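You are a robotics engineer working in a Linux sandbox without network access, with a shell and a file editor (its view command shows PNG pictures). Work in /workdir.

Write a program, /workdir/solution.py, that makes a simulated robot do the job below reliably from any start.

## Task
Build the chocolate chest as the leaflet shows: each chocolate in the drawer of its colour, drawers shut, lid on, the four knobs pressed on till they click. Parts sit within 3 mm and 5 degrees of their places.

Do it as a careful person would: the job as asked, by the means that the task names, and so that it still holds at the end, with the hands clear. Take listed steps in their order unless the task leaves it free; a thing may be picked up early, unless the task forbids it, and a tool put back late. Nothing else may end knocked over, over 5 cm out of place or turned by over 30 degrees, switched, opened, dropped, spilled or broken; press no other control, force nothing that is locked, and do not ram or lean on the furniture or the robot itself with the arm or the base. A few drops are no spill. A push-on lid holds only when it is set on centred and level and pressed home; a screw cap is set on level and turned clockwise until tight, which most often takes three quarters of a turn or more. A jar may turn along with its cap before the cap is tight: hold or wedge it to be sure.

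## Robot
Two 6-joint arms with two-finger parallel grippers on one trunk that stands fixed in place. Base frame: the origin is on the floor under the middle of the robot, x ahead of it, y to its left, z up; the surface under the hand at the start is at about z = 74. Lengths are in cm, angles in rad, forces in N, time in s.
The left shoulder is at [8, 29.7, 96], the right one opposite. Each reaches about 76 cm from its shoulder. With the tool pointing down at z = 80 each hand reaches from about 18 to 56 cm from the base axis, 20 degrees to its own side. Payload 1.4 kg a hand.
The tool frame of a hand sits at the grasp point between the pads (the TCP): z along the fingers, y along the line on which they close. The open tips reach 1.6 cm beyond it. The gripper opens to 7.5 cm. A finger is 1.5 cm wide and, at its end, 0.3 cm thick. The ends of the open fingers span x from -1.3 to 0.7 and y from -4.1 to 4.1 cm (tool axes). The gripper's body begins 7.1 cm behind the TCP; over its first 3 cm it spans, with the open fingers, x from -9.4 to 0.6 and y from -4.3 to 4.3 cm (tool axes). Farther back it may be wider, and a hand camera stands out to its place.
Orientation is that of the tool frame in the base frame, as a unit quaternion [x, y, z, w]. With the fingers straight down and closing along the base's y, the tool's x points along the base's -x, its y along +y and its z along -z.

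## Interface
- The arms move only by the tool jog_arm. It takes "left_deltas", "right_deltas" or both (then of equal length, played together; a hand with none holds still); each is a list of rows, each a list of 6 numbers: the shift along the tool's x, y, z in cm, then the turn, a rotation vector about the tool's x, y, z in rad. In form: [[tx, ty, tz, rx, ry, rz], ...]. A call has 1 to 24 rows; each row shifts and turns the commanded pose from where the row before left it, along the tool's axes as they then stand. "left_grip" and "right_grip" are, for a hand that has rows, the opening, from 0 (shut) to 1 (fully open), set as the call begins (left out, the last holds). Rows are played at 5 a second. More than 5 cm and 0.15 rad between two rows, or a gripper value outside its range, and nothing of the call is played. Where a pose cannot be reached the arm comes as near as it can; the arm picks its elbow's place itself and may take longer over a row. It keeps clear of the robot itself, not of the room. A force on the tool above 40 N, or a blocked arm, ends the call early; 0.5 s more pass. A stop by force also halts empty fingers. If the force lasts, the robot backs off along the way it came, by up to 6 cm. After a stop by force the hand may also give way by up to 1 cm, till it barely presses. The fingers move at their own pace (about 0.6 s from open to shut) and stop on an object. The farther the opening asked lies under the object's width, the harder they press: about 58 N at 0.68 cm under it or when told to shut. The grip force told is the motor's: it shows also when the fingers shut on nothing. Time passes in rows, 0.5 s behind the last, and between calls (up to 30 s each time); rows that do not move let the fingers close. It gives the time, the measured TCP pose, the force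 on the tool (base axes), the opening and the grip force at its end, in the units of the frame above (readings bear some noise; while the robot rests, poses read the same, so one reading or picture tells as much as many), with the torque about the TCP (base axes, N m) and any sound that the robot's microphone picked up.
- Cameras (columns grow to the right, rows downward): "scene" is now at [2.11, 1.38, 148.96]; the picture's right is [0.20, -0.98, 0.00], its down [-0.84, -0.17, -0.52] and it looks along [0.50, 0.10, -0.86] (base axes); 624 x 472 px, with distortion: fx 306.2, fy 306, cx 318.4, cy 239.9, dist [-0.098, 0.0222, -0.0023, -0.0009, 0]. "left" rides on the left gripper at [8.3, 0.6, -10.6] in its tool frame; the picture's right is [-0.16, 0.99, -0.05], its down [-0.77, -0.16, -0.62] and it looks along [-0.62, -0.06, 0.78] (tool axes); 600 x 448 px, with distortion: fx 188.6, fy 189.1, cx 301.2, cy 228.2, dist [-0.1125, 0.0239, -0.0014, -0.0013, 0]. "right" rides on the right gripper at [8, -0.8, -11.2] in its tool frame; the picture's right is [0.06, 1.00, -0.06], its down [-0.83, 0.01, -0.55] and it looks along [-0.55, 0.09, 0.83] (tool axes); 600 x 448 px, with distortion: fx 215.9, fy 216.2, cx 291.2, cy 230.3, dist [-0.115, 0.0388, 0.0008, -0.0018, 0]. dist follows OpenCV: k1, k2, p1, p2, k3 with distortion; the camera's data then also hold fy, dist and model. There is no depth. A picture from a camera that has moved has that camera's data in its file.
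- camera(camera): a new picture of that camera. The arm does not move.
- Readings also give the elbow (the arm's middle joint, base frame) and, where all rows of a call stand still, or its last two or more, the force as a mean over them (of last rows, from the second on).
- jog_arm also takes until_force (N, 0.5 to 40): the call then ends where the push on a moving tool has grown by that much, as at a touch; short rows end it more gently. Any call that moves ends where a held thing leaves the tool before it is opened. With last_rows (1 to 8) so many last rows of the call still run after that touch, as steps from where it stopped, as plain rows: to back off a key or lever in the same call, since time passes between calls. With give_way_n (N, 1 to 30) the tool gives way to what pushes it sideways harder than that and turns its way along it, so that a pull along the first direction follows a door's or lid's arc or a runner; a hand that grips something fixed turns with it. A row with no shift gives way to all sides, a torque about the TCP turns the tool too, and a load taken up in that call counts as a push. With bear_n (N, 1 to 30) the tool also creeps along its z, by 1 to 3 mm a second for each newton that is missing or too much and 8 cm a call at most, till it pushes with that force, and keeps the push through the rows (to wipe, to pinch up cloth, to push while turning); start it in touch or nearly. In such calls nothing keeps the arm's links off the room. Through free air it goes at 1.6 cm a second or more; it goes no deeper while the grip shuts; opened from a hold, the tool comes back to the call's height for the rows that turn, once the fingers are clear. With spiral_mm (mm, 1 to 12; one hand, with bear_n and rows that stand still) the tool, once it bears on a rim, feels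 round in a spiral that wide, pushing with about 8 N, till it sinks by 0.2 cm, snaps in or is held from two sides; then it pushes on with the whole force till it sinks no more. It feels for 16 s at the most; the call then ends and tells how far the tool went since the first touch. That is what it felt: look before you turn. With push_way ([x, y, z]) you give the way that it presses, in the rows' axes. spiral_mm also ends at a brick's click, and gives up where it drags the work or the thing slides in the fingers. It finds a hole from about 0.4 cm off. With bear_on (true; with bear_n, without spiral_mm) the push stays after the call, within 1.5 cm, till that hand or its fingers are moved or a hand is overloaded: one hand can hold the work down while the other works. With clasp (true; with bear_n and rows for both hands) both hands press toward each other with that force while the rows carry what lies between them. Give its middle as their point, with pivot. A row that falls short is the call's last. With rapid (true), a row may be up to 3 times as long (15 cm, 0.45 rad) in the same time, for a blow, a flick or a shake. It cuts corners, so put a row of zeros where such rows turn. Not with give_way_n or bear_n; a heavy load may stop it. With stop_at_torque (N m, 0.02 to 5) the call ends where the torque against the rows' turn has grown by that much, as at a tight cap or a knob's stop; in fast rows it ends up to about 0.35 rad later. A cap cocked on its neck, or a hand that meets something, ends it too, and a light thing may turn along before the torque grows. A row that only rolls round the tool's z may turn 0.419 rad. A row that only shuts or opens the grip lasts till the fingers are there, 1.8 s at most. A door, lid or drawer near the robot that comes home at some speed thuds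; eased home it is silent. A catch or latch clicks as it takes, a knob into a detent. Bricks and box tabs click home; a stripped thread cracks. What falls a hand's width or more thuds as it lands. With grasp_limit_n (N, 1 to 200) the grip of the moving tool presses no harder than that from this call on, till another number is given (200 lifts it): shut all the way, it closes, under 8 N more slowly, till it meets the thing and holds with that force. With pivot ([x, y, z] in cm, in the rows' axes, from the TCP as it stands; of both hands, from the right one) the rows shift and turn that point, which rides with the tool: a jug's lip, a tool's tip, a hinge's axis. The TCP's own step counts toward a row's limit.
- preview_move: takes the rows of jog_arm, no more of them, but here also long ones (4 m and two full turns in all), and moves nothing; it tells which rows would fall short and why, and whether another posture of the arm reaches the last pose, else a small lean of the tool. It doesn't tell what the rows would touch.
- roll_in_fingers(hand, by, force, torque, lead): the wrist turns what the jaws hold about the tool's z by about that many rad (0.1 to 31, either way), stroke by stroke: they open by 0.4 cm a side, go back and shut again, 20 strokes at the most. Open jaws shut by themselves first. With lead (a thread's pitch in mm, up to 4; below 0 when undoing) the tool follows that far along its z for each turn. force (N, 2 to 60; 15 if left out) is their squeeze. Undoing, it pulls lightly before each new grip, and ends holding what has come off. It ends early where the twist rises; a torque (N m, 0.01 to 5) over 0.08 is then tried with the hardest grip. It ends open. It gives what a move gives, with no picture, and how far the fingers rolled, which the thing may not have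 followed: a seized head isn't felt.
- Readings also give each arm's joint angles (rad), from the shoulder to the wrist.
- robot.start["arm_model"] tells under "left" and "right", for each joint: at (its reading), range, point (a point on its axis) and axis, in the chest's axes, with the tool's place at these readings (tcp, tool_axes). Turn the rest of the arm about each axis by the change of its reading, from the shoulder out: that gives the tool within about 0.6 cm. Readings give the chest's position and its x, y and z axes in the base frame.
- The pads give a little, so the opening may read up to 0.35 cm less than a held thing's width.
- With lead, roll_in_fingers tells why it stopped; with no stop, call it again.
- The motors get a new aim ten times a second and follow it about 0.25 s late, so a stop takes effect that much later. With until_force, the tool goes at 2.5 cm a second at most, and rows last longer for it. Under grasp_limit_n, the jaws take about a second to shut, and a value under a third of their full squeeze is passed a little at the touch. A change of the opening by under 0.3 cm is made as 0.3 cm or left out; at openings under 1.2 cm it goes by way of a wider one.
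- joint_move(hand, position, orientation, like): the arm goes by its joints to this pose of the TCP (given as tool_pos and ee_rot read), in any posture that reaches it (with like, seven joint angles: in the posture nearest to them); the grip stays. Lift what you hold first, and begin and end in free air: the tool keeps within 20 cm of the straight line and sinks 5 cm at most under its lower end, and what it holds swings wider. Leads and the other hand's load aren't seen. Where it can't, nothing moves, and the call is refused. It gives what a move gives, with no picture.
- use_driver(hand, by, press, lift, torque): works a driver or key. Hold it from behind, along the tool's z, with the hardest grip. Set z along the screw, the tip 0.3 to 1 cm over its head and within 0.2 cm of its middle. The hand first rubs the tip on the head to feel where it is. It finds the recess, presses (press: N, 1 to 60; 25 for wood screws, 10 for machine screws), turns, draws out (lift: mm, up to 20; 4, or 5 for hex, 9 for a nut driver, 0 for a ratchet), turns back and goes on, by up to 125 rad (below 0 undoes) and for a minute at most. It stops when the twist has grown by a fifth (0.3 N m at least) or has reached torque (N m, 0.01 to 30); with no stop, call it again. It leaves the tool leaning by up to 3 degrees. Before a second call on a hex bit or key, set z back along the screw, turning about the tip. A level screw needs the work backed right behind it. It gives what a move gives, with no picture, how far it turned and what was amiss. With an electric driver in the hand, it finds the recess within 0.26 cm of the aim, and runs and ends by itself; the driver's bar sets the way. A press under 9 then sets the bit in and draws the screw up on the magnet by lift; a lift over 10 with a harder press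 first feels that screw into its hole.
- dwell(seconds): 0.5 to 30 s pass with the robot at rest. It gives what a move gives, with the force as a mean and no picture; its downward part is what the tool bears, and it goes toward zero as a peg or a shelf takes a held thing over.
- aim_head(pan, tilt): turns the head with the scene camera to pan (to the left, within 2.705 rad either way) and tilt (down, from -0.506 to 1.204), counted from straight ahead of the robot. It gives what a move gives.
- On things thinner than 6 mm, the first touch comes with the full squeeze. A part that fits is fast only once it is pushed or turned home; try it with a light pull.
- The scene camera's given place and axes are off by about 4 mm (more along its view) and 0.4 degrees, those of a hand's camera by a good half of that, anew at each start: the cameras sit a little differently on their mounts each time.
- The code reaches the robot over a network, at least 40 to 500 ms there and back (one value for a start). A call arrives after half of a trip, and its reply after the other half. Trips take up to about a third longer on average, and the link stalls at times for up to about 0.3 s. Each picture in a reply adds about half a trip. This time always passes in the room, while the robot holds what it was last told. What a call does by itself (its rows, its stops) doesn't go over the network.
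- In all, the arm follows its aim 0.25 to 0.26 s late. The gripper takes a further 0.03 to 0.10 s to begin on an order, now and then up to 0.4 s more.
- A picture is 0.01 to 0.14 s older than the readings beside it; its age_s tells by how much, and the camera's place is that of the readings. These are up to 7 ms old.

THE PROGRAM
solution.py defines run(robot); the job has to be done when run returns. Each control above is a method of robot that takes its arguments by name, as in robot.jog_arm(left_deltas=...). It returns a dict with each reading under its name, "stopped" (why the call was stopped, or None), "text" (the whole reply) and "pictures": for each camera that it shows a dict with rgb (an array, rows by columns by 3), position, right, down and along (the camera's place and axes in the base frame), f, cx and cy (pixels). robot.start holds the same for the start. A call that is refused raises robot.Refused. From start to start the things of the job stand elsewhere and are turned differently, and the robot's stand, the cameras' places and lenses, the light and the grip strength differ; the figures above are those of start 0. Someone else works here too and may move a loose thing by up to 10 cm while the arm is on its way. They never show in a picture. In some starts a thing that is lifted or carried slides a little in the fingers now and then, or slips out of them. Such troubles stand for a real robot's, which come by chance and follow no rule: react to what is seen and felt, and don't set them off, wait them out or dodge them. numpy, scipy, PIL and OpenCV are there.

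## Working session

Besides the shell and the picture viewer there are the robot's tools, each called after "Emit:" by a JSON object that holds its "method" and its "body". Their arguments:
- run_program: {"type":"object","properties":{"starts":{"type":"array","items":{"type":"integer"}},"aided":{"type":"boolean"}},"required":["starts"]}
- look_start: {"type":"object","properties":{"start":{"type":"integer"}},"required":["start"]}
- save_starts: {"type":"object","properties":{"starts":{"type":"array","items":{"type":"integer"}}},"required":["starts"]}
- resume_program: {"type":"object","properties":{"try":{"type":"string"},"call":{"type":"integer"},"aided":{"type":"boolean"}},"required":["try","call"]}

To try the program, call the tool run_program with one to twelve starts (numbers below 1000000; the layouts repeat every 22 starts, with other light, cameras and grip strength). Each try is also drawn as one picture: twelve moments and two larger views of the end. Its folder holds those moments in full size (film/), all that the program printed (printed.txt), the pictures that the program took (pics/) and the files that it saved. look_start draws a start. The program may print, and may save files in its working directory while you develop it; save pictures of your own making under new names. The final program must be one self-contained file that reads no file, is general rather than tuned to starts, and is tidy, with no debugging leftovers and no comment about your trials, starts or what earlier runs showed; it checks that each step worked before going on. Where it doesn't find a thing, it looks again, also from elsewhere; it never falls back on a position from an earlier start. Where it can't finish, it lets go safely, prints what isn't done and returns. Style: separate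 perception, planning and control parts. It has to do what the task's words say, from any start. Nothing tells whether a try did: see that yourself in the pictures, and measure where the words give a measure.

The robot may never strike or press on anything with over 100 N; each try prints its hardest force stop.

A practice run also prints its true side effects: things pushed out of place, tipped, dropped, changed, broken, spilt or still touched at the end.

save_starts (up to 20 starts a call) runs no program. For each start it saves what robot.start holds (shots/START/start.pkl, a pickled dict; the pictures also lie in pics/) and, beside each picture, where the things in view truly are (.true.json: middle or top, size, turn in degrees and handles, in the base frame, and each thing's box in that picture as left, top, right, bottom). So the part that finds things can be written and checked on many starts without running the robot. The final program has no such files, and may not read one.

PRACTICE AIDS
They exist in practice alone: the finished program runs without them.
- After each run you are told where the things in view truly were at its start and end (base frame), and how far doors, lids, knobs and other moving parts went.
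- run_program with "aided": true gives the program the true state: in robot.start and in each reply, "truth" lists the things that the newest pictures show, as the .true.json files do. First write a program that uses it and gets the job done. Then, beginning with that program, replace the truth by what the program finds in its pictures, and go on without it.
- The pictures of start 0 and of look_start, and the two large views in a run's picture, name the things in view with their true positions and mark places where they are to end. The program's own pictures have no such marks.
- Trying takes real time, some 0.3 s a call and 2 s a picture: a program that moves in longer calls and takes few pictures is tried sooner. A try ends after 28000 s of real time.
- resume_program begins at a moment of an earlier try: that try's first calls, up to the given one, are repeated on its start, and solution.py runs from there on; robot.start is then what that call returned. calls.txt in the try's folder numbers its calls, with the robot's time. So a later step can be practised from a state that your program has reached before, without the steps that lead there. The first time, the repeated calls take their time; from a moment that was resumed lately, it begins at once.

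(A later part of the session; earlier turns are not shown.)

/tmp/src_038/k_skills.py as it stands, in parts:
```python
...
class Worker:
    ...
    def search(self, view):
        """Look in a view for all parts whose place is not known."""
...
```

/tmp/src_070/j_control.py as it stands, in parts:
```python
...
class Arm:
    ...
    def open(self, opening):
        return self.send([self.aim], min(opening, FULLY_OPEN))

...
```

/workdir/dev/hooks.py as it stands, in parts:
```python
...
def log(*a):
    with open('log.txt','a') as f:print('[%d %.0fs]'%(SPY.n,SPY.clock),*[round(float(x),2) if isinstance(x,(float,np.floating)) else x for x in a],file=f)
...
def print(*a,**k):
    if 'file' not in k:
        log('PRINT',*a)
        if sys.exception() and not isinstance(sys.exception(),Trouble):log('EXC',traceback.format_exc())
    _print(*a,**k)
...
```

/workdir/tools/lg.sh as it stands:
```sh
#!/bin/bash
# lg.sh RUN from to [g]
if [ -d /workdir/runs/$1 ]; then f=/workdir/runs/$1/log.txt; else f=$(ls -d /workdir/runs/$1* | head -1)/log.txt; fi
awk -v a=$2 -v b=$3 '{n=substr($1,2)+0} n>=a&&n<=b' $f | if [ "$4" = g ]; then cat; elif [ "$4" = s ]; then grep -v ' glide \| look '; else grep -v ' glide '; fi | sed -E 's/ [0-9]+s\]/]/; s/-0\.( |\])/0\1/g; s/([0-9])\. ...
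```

```bash
cd /workdir && tools/lg.sh 074_start1019 960 1150 s | cut -c1-150; cat tools/ov.py | head -40
```

```text
[966] gap 1.6 of 1.7 57.5
[968] SETDOWN knob [40 20] 0 [0 0 1]
[976] PICK knob left round [0 0 1.65] -40 0 at [40.2 19.9 0] 0 up [0 0 1]
[985] gap 1.6 of 1.7 57.8
[1009] STEER knob [0.05 0.85] True [-0.3 -1.1 0.1] [-0.2 -1.1 0.2] F [0 0 0]
[1013] STEER knob [0.12 -0.15] False [0.8 -5.6 -1.6] [0.7 -5.6 -1.5] F [-6 5 8]
[1025] STEER knob [0.05 0.85] True [-0.1 0.8 0.2] [0 0.8 0.1] F [-1 0 -1]
[1027] STEER knob [0.12 -0.15] True [-0.4 -1.3 -1.7] [-0.3 -1.3 -1.6] F [0 1 0]
[1028] CLASP 4.0 True 0 [-1.2 -0.6 0 0.1 0 0.2] [2.1 -0.2 0.4 0.2 0.2 0.2] [-3 3 0] [1 -3 0]
[1029] CLASP 7.0 True 0 [-2.1 0.1 0.2 0 -0.2 0.3] [3.4 -0.6 0.4 0.4 0.5 0.3] [-4 4 0] [4 -3 0]
[1030] CLASP 10.0 True 0 [-2.8 0.4 0.2 -0.1 -0.3 0.3] [4.4 -0.9 0.5 0.5 0.7 0.3] [-7 5 0] [5 -6 1]
[1031] CLASP 13.0 True 0 [-3.8 0.2 0.1 -0.1 -0.4 0.4] [5.2 -0.7 1.5 0.3 0.8 0.2] [-8 8 0] [8 -8 0]
[1032] CLASP 16.0 True 0 [-4.6 0.6 0.3 -0.1 -0.6 0.4] [6.2 -0.7 2.2 0.4 0.9 0.2] [-11 10 1] [11 -8 -1]
[1033] CLASP 20.0 True 0 [-5.6 0.9 0.5 -0.2 -0.8 0.6] [7.6 -0.3 2 0.5 1.1 0.1] [-13 11 1] [13 -12 0]
[1034] CLASP 0.0 True 0 [0 0.5 0 0 0.2 0] [-0.2 -0.1 -0.3 0 -0.1 0.1] [0 0 -1] [0 0 -1]
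[1050] STEER knob [0.05 0.85] True [0.2 0.7 -0.2] [0.5 0.7 -0.1] F [0 0 -1]
[1052] STEER knob [0.12 -0.15] True [-0.1 -0.4 -1.2] [-0.1 -0.4 -1.3] F [-2 1 1]
[1053] CLASP 4.0 True 0 [-1.3 0.3 -0.2 -0.1 -0.2 0.2] [1.9 -0.8 1.5 0.2 0.3 0] [-2 2 0] [3 -2 0]
[1054] CLASP 7.0 True 0 [-2.2 0.3 -0.1 -0.1 -0.3 0.2] [3.1 -1.4 2.2 0.3 0.5 0.3] [-4 4 0] [6 -3 0]
[1055] CLASP 10.0 True 0 [-3.1 0.1 0 -0.1 -0.5 0.4] [4.3 -1.3 2.3 0.3 0.8 0.3] [-6 6 0] [6 -6 1]
[1056] CLASP 13.0 True 0 [-3.9 0.4 0.1 -0.2 -0.6 0.4] [5.5 -1.3 2.3 0.5 0.9 0.3] [-9 7 0] [7 -8 0]
[1057] CLASP 16.0 True 0 [-4.6 0.8 0.1 -0.2 -0.8 0.4] [7 -0.6 1.4 0.7 1.2 0.3] [-11 10 0] [10 -9 0]
[1058] CLASP 20.0 True 0 [-5.7 1.1 0.2 -0.3 -1 0.5] [8.3 -0.6 2.2 0.6 1.3 0.2] [-14 12 0] [12 -12 0]
[1059] CLASP 0.0 True 0 [0.3 0.3 -0.4 0 0.2 0] [-0.1 -0.8 -0.1 0.1 0.1 0.3] [-1 0 0] [0 0 0]
[1071] STEER knob [0.05 0.85] True [0.4 0.4 -0.3] [0.4 0.4 -0.3] F [0 0 -1]
[1073] STEER knob [0.12 -0.15] True [-0.8 -0.4 -1.2] [-0.8 -0.4 -1.2] F [-1 0 1]
[1074] CLASP 4.0 True 0 [-1.8 0.6 -0.1 -0.1 -0.2 0.1] [2.2 0.2 1 0.2 0.2 -0.1] [-3 3 -1] [2 -1 0]
[1075] CLASP 7.0 True 0 [-2.5 0.6 0 -0.1 -0.3 0.2] [3.8 -0.5 1 0.5 0.5 0.1] [-5 4 0] [4 -5 0]
[1076] CLASP 10.0 True 0 [-3.2 1.2 0.1 -0.1 -0.5 0.3] [5 -0.3 1.2 0.5 0.7 0] [-7 6 0] [6 -5 0]
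[1077] CLASP 13.0 True 0 [-4.2 1.2 0.2 -0.2 -0.6 0.3] [5.7 -0.8 2.3 0.4 0.8 -0.1] [-9 7 1] [8 -7 0]
[1078] CLASP 16.0 True 0 [-5.3 1.7 0.1 -0.2 -0.8 0.3] [6.6 -0.7 2.5 0.5 1 0] [-11 10 0] [11 -9 0]
[1079] CLASP 20.0 True 0 [-6.2 1.9 0.4 -0.3 -1 0.4] [7.8 -0.9 3.3 0.5 1.2 -0.1] [-13 12 0] [13 -12 0]
[1080] CLASP 0.0 True 0 [-0.5 0.3 0 0 0 0] [-0.2 -0.4 0.4 0 0 0] [0 -1 0] [-1 0 1]
[1092] STEER knob [0.05 0.85] True [0 -0.6 -0.2] [-0.2 -0.6 -0.2] F [1 0 0]
[1094] STEER knob [0.12 -0.15] True [-0.5 -0.2 -0.4] [-0.6 -0.2 -0.5] F [-1 2 0]
[1095] CLASP 4.0 True 0 [-1.3 0.2 0.1 -0.1 -0.2 -0.1] [2.4 -0.2 1.1 0.3 0.4 0] [-2 3 1] [2 -3 0]
[1096] CLASP 7.0 True 0 [-2.2 -0.3 0.2 0 -0.4 0.2] [4 -0.5 1.2 0.4 0.6 0.1] [-5 4 0] [3 -4 1]
[1097] CLASP 10.0 True 0 [-2.8 0.9 0.1 -0.1 -0.5 0.1] [5.1 -0.2 1.3 0.4 0.8 0.1] [-8 5 0] [7 -5 -2]
[1098] CLASP 13.0 True 0 [-3.8 0.4 0.2 -0.1 -0.6 0.2] [5.9 -0.4 1.9 0.4 1 0] [-9 9 1] [8 -7 -1]
[1099] CLASP 16.0 True 0 [-4.6 0.9 0.1 -0.2 -0.8 0.3] [6.8 -0.1 2.4 0.4 1.1 0] [-11 9 0] [10 -10 0]
[1100] CLASP 20.0 True 0 [-5.5 1.1 0.3 -0.2 -1 0.4] [8.1 -0.2 2.7 0.5 1.3 0] [-13 12 1] [12 -12 0]
[1101] CLASP 0.0 True 0 [0 0.6 -0.2 0 0 0] [-0.2 -0.2 0.4 0 0 0] [0 0 0] [-1 0 -1]
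[1104] PRINT Setback: the knob does not go in.
[1107] SETDOWN knob [32 18] 0 [0 0 1]
[1119] SURVEY missing ['knob'] wall [0.1 -1 0 56.2] off []
[1119] LOOKAT [32 18 75]
[1122] FIND knob True 1.81 [32 18 0] 0 up [0 0 1] 001:2.29 00-1:1.91 010:1.74 1s true (0.5, 45.0, 0)
[1122] LOOKAT [32 18 74]
[1125] FIND knob True 1.81 [32 18 0] 0 up [0 0 1] 001:2.14 010:1.81 00-1:1.62 1s true (0.5, 45.0, 0)
[1128] SURVEY missing [] wall [0.1 -1 0 56.2] off []
[1140] SHUT red drawer [0 -0.6 0 0 0 0]
[1140] TRUE red drawer [0.2 0.5 1.4] 90
[1140] PICK knob left round [0 0 1.65] -40 0 at [32 18 0] 0 up [0 0 1]
[1143] FIND knob True 1.68 [32 18 0] 0 up [0 0 1] 001:2.13 010:1.87 00-1:1.82 1s true (0.5, 45.0, 0)
[1145] FIND knob True 1.76 [32 18 0] 0 up [0 0 1] 001:2.24 00-1:1.87 010:1.85 1s true (0.5, 45.0, 0)
[1148] gap 1.6 of 1.7 58.3
# ov.py RUN zoom size cols calls...   -> /tmp/ov.png
exec(open('/workdir/dev/lib2.py').read())
run=sorted(glob.glob('/workdir/runs/%s*'%sys.argv[1]),key=len)[0];zoom=float(sys.argv[2]);size=int(sys.argv[3]);cols=int(sys.argv[4])
ims=[]
js={f:json.load(open(f)) for f in sorted(glob.glob(run+'/pics/*.json'))}
for c in sys.argv[5:]:
    raw=c.endswith('r');c=int(c.rstrip('r'))
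    d=pickle.load(open(run+'/ov/%03d.pkl'%c,'rb'));cam,gain,told,mat,gap,items=d[:6]
    cands=[f for f in js if cam in os.path.basename(f) and norm(np.array(js[f]['position'])-told[:3,3])<0.05]
    if len(d)>6:f=min(cands,key=lambda f:abs(int(cv2.imread(f[:-4]+'png').sum(dtype='i8'))-d[6]))
    else:f=min(cands,key=lambda f:abs(int(os.path.basename(f)[:3])-c*1.2))
    shot=dict(js[f]);shot['rgb']=cv2.imread(f[:-4]+'png')[...,::-1];shot.setdefault('f',shot.get('fx'))
    L=Lens(shot);L.gain=gain;img=L.develop(shot['rgb'])
    v=cv2.resize(np.clip(img[...,::-1],0,255).astype('u1'),None,fx=zoom,fy=zoom,interpolation=cv2.INTER_CUBIC)
    placed=[(gripper_shape(round(max(gap,0)*50)/50) if isinstance(k,str) else shape_of(*k),T,s) for k,T,s,*_ in items]
    cen=L.centre;best=1e9
    if placed:
        st=Stage(L,placed,mat)
        for i,(k,T,s,good,fitted,foc) in enumerate(items):
            o=st.outline(i,5/zoom+1)
            if foc and placed[i][0].radius<best:best=placed[i][0].radius;cen=L.project(apply(T,placed[i][0].middle))
            col=(255,255,0) if good else (0,0,255) if fitted else (0,255,255)
            if not raw:
              for u in o.pixels:
                u=np.round((u+.5)*zoom-.5).astype(int);v[u[1]:u[1]+1+(zoom>2),u[0]:u[0]+1+(zoom>2)]=col
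    if size:
        x0,y0=(np.clip(cen-size/2,0,np.array(L.size)-size)*zoom).astype(int);v=v[y0:y0+int(size*zoom),x0:x0+int(size*zoom)]
    v=np.ascontiguousarray(v[::-1,::-1] if cam!='scene' else v);cv2.putText(v,'%d %s'%(c,os.path.basename(f)[:-5]),(3,14),0,0.5,(0,255,255),1);ims.append(v)
grid(ims,cols,'/tmp/ov.png')
```

```bash
cd /workdir && tools/lg.sh 074_start1019 1150 1230 s | cut -c1-150 | head -30; grep -h "CLASP" runs/074_start1019/log.txt | awk '$6>0 && $4>0 {print $1,$4}' ; tools/lg.sh 074_start1019 1024 1040 | cut -c1-220; python3 tools/ov.py 074_start1019 3 130 3 1025 1027 1036 1052 1094 1027r
```

```text
[1182] STEER knob [0.05 0.85] True [-0.5 -0.7 1.1] [0.1 -0.7 0.8] F [1 0 0]
[1186] STEER knob [0.12 -0.15] False [1 -8.1 -6.4] [1 -8.1 -5.9] F [-2 0 0]
[1207] STEER knob [0.05 0.85] True [0.1 0.5 0.1] [0.1 0.5 0] F [0 0 0]
[1211] STEER knob [0.12 -0.15] True [-0.6 -2.8 -1.1] [-0.5 -2.8 -1.1] F [-2 1 2]
[1212] CLASP 4.0 True 0 [-1.7 0.8 -0.4 -0.1 -0.2 0] [2.5 -0.2 -0.4 0.2 0.4 0.2] [-2 2 0] [2 -3 0]
[1213] TEXT heard: snap
[1213] CLASP 7.0 True 1 [-3.3 0.8 0.1 -0.2 -0.6 0.1] [4.1 -1.2 0.4 0.4 0.7 0.8] [-5 4 0] [4 -5 0]
[1214] CLASP 0.0 True 1 [-1.2 -0.1 -0.2 -0.1 -0.2 0] [0.7 -0.4 -1 0.1 0.1 0.2] [-1 -1 0] [-1 0 0]
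[1217] INSERTED knob [0 1.1 0 -0.5 -0.2 60]
[1217] TRUE knob [0.2 -0.4 1] 90
[1218] CHECKPOINT 14
[1226] SURVEY missing [] wall [0.1 -1 0 56.2] off []
[1230] TRUE divider [0.1 1 0.8] 0
[1230] TRUE purple drawer [-0.3 0.6 0.6] 90
[1230] TRUE green drawer [0.2 0 0.6] 90
[1230] TRUE purple choc [-0.2 0.3 0.7] 0
[1230] TRUE green choc [1 0.4 0.7] 0
[1230] TRUE shelf [0.1 1 0.5] 0
[1230] TRUE blue drawer [-0.3 0.6 1.4] 90
[1230] TRUE red drawer [0.2 0 1.4] 90
[1230] TRUE lid [-0.6 1.4 0.3] 0
[1230] TRUE knob [-0.3 0.2 0.1] 90
[1230] TRUE knob [0.9 0.2 0.1] 90
[1230] TRUE knob [-0.3 0.2 1] 90
[1230] TRUE knob [0.2 -0.4 1] 90
[1230] PRINT DONE
[849 10.0
[894 10.0
[945 10.0
[1213 7.0
[1025] look l [-0.1 0 0 0 0 0] 2 | knob 1 0.96 1.00 0.94 [0 0 0 0.1 -0.1 0] | carcass 1 0.78 0.75 0.83 [0 0 0 0 0 0]
[1025] STEER knob [0.05 0.85] True [-0.1 0.8 0.2] [0 0.8 0.1] F [-1 0 -1]
[1027] look l [-0.1 -0.1 -0.2 0 0 0] 2 | knob 1 1.00 1.00 0.94 [0 0 0 0.1 -0.1 0] | carcass 1 0.78 0.74 0.83 [0 0 0 0 0 0]
[1027] STEER knob [0.12 -0.15] True [-0.4 -1.3 -1.7] [-0.3 -1.3 -1.6] F [0 1 0]
[1028] CLASP 4.0 True 0 [-1.2 -0.6 0 0.1 0 0.2] [2.1 -0.2 0.4 0.2 0.2 0.2] [-3 3 0] [1 -3 0]
[1029] CLASP 7.0 True 0 [-2.1 0.1 0.2 0 -0.2 0.3] [3.4 -0.6 0.4 0.4 0.5 0.3] [-4 4 0] [4 -3 0]
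[1030] CLASP 10.0 True 0 [-2.8 0.4 0.2 -0.1 -0.3 0.3] [4.4 -0.9 0.5 0.5 0.7 0.3] [-7 5 0] [5 -6 1]
[1031] CLASP 13.0 True 0 [-3.8 0.2 0.1 -0.1 -0.4 0.4] [5.2 -0.7 1.5 0.3 0.8 0.2] [-8 8 0] [8 -8 0]
[1032] CLASP 16.0 True 0 [-4.6 0.6 0.3 -0.1 -0.6 0.4] [6.2 -0.7 2.2 0.4 0.9 0.2] [-11 10 1] [11 -8 -1]
[1033] CLASP 20.0 True 0 [-5.6 0.9 0.5 -0.2 -0.8 0.6] [7.6 -0.3 2 0.5 1.1 0.1] [-13 11 1] [13 -12 0]
[1034] CLASP 0.0 True 0 [0 0.5 0 0 0.2 0] [-0.2 -0.1 -0.3 0 -0.1 0.1] [0 0 -1] [0 0 -1]
[1036] look l [-0.9 0.2 0.3 -0.1 -0.3 -0.1] 3 | knob 1 1.00 1.00 0.94 [0 0 0 0.1 -0.1 0] | red drawer 1 0.94 0.82 0.51 [-0.7 -0.4 0 -0.1 0 0.8] | carcass 1 0.76 0.71 0.78 [0 0 0 0 0 0]
[1038] look l [-0.4 0 -0.1 0 -0.2 0] 3 | knob 1 0.91 1.00 0.99 [0 0 0 0 0 0] | red drawer 1 0.78 0.87 0.77 [0.1 -0.7 -0.1 -0.1 0 -0.2] | carcass 1 0.81 0.75 0.79 [0 0 0 0 0 0]
[1039] look r [-0.4 1.7 0.1 -0.2 -0.1 0.2] 3 | carcass 1 0.90 0.96 0.98 [0 0 0 0 0 0]
```

View /tmp/ov.png

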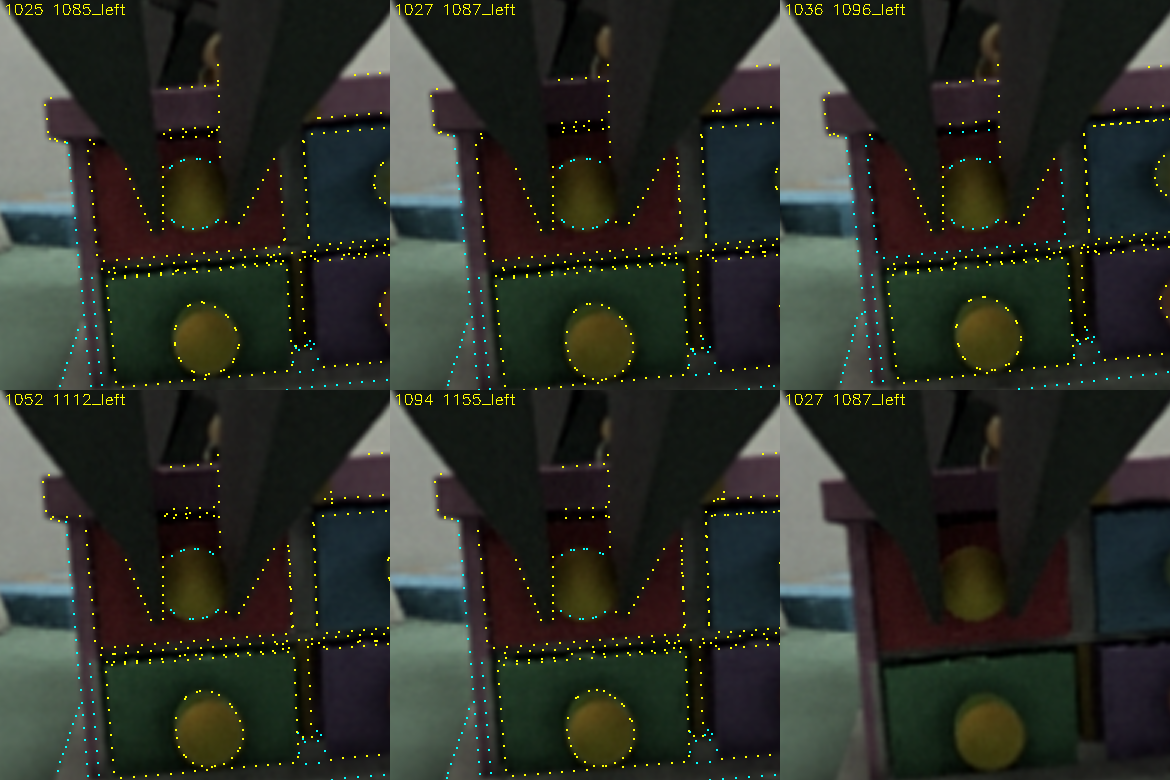

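```bash
cd /workdir && cat > /tmp/ks.py <<'E'
import glob,re,sys,collections
import numpy as np
for run in sys.argv[1:]:
    st=collections.defaultdict(lambda:[0,0])
    for f in sorted(glob.glob('runs/%s_*/log.txt'%run)):
        for l in open(f):
            m=re.search(r'STEER (\w+ )?(\w+) \[([^\]]*)\] (True|False)',l)
            if m:
                k=m.group(2);y,z=map(float,m.group(3).split())
                first={'knob':0.85,'drawer':0.5,'chocolate':3.4,'lid':1.8,'shelf':5.55,'divider':4.1}[k]
                if abs(z-first)<0.01:st[k][0]+=1
            m=re.search(r'INSERTED (\w+ )?(\w+) ',l)
            if m:st[m.group(2)][1]+=1
    print(run,{k:'%d/%d'%tuple(v) for k,v in st.items()})
E
python3 /tmp/ks.py 055 056 057 058 059 060 061 062 063 064 065 066 067 069 070 071 074
```

```text
055 {'divider': '3/3', 'drawer': '20/12', 'chocolate': '6/6', 'shelf': '3/3', 'lid': '4/3', 'knob': '12/11'}
056 {'divider': '3/3'}
057 {}
058 {'divider': '8/8', 'drawer': '39/31', 'chocolate': '34/30', 'shelf': '8/7', 'lid': '12/7', 'knob': '31/28'}
059 {}
060 {}
061 {}
062 {}
063 {}
064 {}
065 {}
066 {}
067 {'divider': '9/7', 'drawer': '33/24', 'chocolate': '35/24', 'shelf': '7/6', 'lid': '11/6', 'knob': '28/24'}
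069 {'divider': '3/2', 'drawer': '13/8', 'chocolate': '13/8', 'shelf': '2/2', 'lid': '3/2', 'knob': '8/8'}
070 {}
071 {'divider': '4/4', 'drawer': '18/14', 'chocolate': '30/14', 'shelf': '3/3', 'lid': '6/3', 'knob': '16/12'}
074 {'divider': '12/6', 'drawer': '34/24', 'chocolate': '24/24', 'shelf': '6/6', 'lid': '13/6', 'knob': '38/24'}
```

```bash
cd /workdir && sed -i "s#'runs/%s_\*/log.txt'%run#'runs/%s*/log.txt'%run#" /tmp/ks.py && python3 /tmp/ks.py $(ls runs | grep '^07[14]_\|^067_\|^058_'); diff -r /tmp/src_066 src | grep -v '^[0-9]' | cut -c1-150 | head -150
```

```text
058_start1001 {'divider': '1/1', 'drawer': '5/4', 'chocolate': '6/4', 'shelf': '1/1', 'lid': '2/1', 'knob': '5/4'}
058_start1003 {'divider': '1/1', 'drawer': '5/4', 'chocolate': '4/4', 'shelf': '1/1', 'lid': '4/1', 'knob': '4/4'}
058_start1005 {'divider': '1/1', 'drawer': '4/4', 'chocolate': '5/4', 'shelf': '2/1', 'lid': '1/1', 'knob': '4/4'}
058_start1006 {'divider': '1/1', 'drawer': '5/5', 'chocolate': '6/5', 'shelf': '1/1', 'lid': '1/1', 'knob': '4/4'}
058_start1009 {'divider': '1/1', 'drawer': '6/4', 'chocolate': '4/4', 'shelf': '1/1', 'lid': '1/1', 'knob': '4/4'}
058_start1010 {'divider': '1/1', 'drawer': '4/4', 'chocolate': '4/4', 'shelf': '1/1', 'lid': '1/1', 'knob': '5/4'}
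058_start61 {'divider': '1/1', 'drawer': '7/4', 'chocolate': '4/4', 'shelf': '1/1', 'lid': '2/1', 'knob': '5/4'}
058_start62 {'divider': '1/1', 'drawer': '3/2', 'chocolate': '1/1'}
067_start1012 {'divider': '2/2', 'drawer': '4/4', 'chocolate': '4/4', 'shelf': '2/1', 'lid': '1/1', 'knob': '5/4'}
067_start1014 {'divider': '1/1', 'drawer': '5/4', 'chocolate': '8/4', 'shelf': '1/1', 'lid': '1/1', 'knob': '5/4'}
067_start1016 {'divider': '1/1', 'drawer': '5/4', 'chocolate': '4/4', 'shelf': '1/1', 'lid': '3/1', 'knob': '5/4'}
067_start1017 {'divider': '1/1', 'drawer': '4/4', 'chocolate': '8/4', 'shelf': '1/1', 'lid': '1/1', 'knob': '5/4'}
067_start1018 {'divider': '3/1', 'drawer': '6/4', 'chocolate': '4/4', 'shelf': '1/1', 'lid': '4/1', 'knob': '4/4'}
067_start62 {'divider': '1/1', 'drawer': '9/4', 'chocolate': '7/4', 'shelf': '1/1', 'lid': '1/1', 'knob': '4/4'}
071_start1021 {'divider': '1/1', 'drawer': '4/4', 'chocolate': '6/4', 'shelf': '1/1', 'lid': '2/1', 'knob': '4/4'}
071_start1033 {'divider': '1/1', 'drawer': '5/4', 'chocolate': '4/4', 'shelf': '1/1', 'lid': '1/1', 'knob': '4/4'}
071_start1035 {'divider': '1/1', 'drawer': '4/2', 'chocolate': '16/2'}
071_start1036 {'divider': '1/1', 'drawer': '5/4', 'chocolate': '4/4', 'shelf': '1/1', 'lid': '3/1', 'knob': '8/4'}
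074_start1019 {'divider': '2/1', 'drawer': '9/4', 'chocolate': '4/4', 'shelf': '1/1', 'lid': '2/1', 'knob': '10/4'}
074_start1020 {'divider': '1/1', 'drawer': '4/4', 'chocolate': '4/4', 'shelf': '1/1', 'lid': '1/1', 'knob': '4/4'}
074_start1022 {'divider': '1/1', 'drawer': '7/4', 'chocolate': '4/4', 'shelf': '1/1', 'lid': '3/1', 'knob': '5/4'}
074_start1023 {'divider': '2/1', 'drawer': '4/4', 'chocolate': '4/4', 'shelf': '1/1', 'lid': '5/1', 'knob': '4/4'}
074_start1024 {'divider': '1/1', 'drawer': '5/4', 'chocolate': '4/4', 'shelf': '1/1', 'lid': '1/1', 'knob': '5/4'}
074_start1035 {'divider': '5/1', 'drawer': '5/4', 'chocolate': '4/4', 'shelf': '1/1', 'lid': '1/1', 'knob': '10/4'}
diff -r /tmp/src_066/a_geometry.py src/a_geometry.py
> def screw(d):
>     """The pose that the twist d leads to if shift and turn go on together."""
>     k = skew(d[3:])
>     return pose((np.eye(3) + k / 2 + k @ k / 6) @ d[:3], rot_exp(d[3:]))
> 
> 
diff -r /tmp/src_066/c_models.py src/c_models.py
> CUP_DEPTH = 0.71
> MOUNTING_BOARD = (Shape([box("unknown", (-20, 16.8), (-52, 52), (70, 84.8))] + [
>     box("unknown", (-2, 12), (y - 6, y + 6), (84, 101)) for y in (-30, 30)], 3.0), np.eye(4), 1)
diff -r /tmp/src_066/e_belief.py src/e_belief.py
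<             self.declare((hand, "mount"), [0.18] * 3 + [0.004] * 3)
---
>             self.declare((hand, "mount"), [0.18, 0.18, 0.28] + [0.004] * 3)
diff -r /tmp/src_066/f_tracker.py src/f_tracker.py
>         placed["board", 0] = MOUNTING_BOARD[0], back, 1
>     def tells_of(self, part):
>         return self.confirms(part) or self.denies(part)
> 
<         return shape, twist(self.change[:6]) @ T, scale * (1 + self.change[6])
---
>         return shape, screw(self.change[:6]) @ T, scale * (1 + self.change[6])
<     view.fits[view.name] = fit
diff -r /tmp/src_066/g_search.py src/g_search.py
<                for overlap, T in matches if overlap > 0.45]
---
>                for overlap, T in matches if overlap > (0.33 if view.name == "scene" and part.kind == "knob" else 0.45)]
diff -r /tmp/src_066/h_planning.py src/h_planning.py
< MOUNTING_BOARD = (Shape([box("black", (-20, 16.8), (-52, 52), (70, 84.8))] + [
<     box("black", (-2, 12), (y - 6, y + 6), (84, 101)) for y in (-30, 30)], 3.0), np.eye(4), 1)
<                                    "chocolate": (1.55 * Z, 2.72, 1.8, (0, 10, 20, 30, 42)),
---
>                                    "chocolate": (1.6 * Z, 2.72, 1.8, (0, 10, 20, 30, 42)),
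> def is_hidden(target, eye, bodies):
>     line = target + np.outer(np.arange(4, norm(eye - target), 0.25), unit(eye - target))
>     line = np.c_[line, np.ones(len(line))].T
>     return any((moved_planes(shape.planes, T, k) @ line).max(axis=1).min() < 0
>                for shape, T, k in bodies if norm(apply(T, shape.middle * k) - target) > 2)
> 
> 
>     blind = is_hidden(T[:3, 3], (tool @ belief.mounts[room.hand])[:3, 3], [MOUNTING_BOARD])
<             + 8 * max(0, abs(tool[2, 1]) - 0.25) + 20 * max(0, tool[2, 2] + 0.7))
---
>             + 8 * max(0, abs(tool[2, 1]) - 0.25) + 20 * max(0, tool[2, 2] + 0.7) + 3 * blind)
<         line = target - np.outer(np.arange(4, distance - 4, 0.25), sight)
<         hidden = any((moved_planes(s.planes, T, k) @ np.c_[line, np.ones(len(line))].T).max(axis=1).min() < 0
<                      for s, T, k in room.bodies if norm(apply(T, s.middle * k) - target) > 2)
<         if not hidden and room.clearance(q, FULLY_OPEN, limit=room_needed + 0.1) > room_needed:
---
>         if (not is_hidden(target, target - sight * distance, room.bodies)
>                 and room.clearance(q, FULLY_OPEN, limit=room_needed + 0.1) > room_needed):
diff -r /tmp/src_066/i_ways.py src/i_ways.py
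<         stage(0, 0.2, 0, (0.2, 0.5, 0.3))], HANDS, 0.45, Z, (0.04, 0.08, 0)),
---
>         stage(0, 0.2, 0, (0.2, 0.5, 0.42))], HANDS, 0.45, Z, (0.04, 0.08, 0)),
> 
> 
> def release_lift(belief, part):
>     """How much higher a deeply held chocolate is let go, so that the fingertips stay off its cup."""
>     tips = apply(inv(part.local), (0, PAD_MIDDLE, FINGER_TIP))[2] / belief.scale
>     return Z * np.clip(CUP_DEPTH - tips, 0, 0.45) * (part.kind == "chocolate")
diff -r /tmp/src_066/k_skills.py src/k_skills.py
<         if part.is_round and self.lid.parent is None:
---
>         if part.is_round and part.tumbled and self.lid.parent is None:
<         spots += [np.append(last, belief.table + 1)] * part.tumbled
---
>         behind_chest = belief.pose(self.carcass)[:2, 3] + (9, 0)
>         spots.append(np.append(last if part.tumbled else behind_chest, belief.table + 1))
<     def locate(self, part):
---
>     def locate(self, part, untouched=False):
<             part.tumbled = True
---
>             part.tumbled = not untouched
<             if find_in_drawers(view, part):
---
>             if part.tumbled and find_in_drawers(view, part):
<                 view = self.inspect(part, hand=view.name, unlike=[self.arms[view.name].q])
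---
>                 mouth = self.belief.pose(part)[:3, 2] if part.kind == "drawer" else None
>                 view = self.inspect(part, hand=view.name, unlike=[self.arms[view.name].q], along=mouth)
<     def is_still_there(self, arm, part):
<         """Look at a part that is about to be grasped."""
---
>     def is_still_there(self, arm, part, may_step_aside):
>         """Look at a part that is about to be grasped; from elsewhere, if something hides it."""
<         if sought.parent is None and (view.confirms(sought) or view.denies(sought)):
---
>         track_fingers(view)
>         if sought.parent is None and may_step_aside and not view.tells_of(sought):
>             view = self.inspect(sought, hand=arm.hand)
>             self.use(arm.hand)
>         if sought.parent is None and view.tells_of(sought):
<                 if not self.is_still_there(arm, part):
---
>                 if not self.is_still_there(arm, part, distance > 5):
<         if abs(arm.gap + 0.08 - width) > (1.2 if part is self.lid else 0.4):
---
>         if (abs(arm.gap + 0.08 - width) > (1.2 if part is self.lid else 0.4)
>                 or arm.gap < min(width - 0.28, 0.1)):
<         rest, may_roll = come_to_rest(belief, part, belief.pose(part)), part.is_round and part.tumbled
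---
>         rest = come_to_rest(belief, part, belief.pose(part))
>         unsure = part.tumbled and (part.is_round or part.kind == "drawer" and tilt_of(rest) < 0.15)
<         if may_roll or self.look(arm, part).denies(part):
---
>         if unsure or self.look(arm, part).denies(part):
>     def pull_out(self, drawer):
>         """Take a drawer out of the chest by its peg; gives the arm."""
>         arm = self.use("left")
>         if not self.approach(arm, drawer, PEG_GRASP):
>             raise Trouble(f"the {drawer.name} has been moved")
>         self.pick(arm, drawer, PEG_GRASP)
>         return arm
> 
<             arm = self.use("left")
<             if not self.approach(arm, drawer, PEG_GRASP):
<                 return
<             self.pick(arm, drawer, PEG_GRASP)
---
>             arm = self.pull_out(drawer)
> 
>     def stand_up(self, drawer):
>         """A fallen drawer may hide its open side, so it has to be seen upright before it is used."""
>         if not lies_upright(self.belief, drawer):
>             self.move(drawer, [place for place in self.stations(drawer) if tilt_of(place[0]) < 0.15])
>         if not lies_upright(self.belief, drawer):
>             raise Trouble(f"the {drawer.name} does not stand upright")
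diff -r /tmp/src_066/l_fitting.py src/l_fitting.py
<             self.watch(arm, part, parent)
---
>             self.watch(arm, part, self.carcass if part.kind == "knob" else parent)
>             aim = seat @ pose(way.doubt * step_aside + release_lift(belief, part))
<                 is_in = self.guide(arm, step, seat @ pose(way.doubt * step_aside), turn)
---
>                 is_in = self.guide(arm, step, aim, turn)
<         seat = belief.scaled(step.seat)
---
>         seat, has_knob = belief.scaled(step.seat), any(kin.fast for kin in belief.family(part))
<             start = min(part.local[1, 3] - seat[1, 3], 0) - 1.2
<             start -= 1.9 * any(kin.kind == "knob" for kin in belief.family(part))
---
>             start = min(part.local[1, 3] - seat[1, 3], 0) - 1.2 - 1.9 * has_knob
<         belief.attach(part, None)
---
>         if part is self.divider:
>             belief.attach(part, None)
>         elif not has_knob:
```

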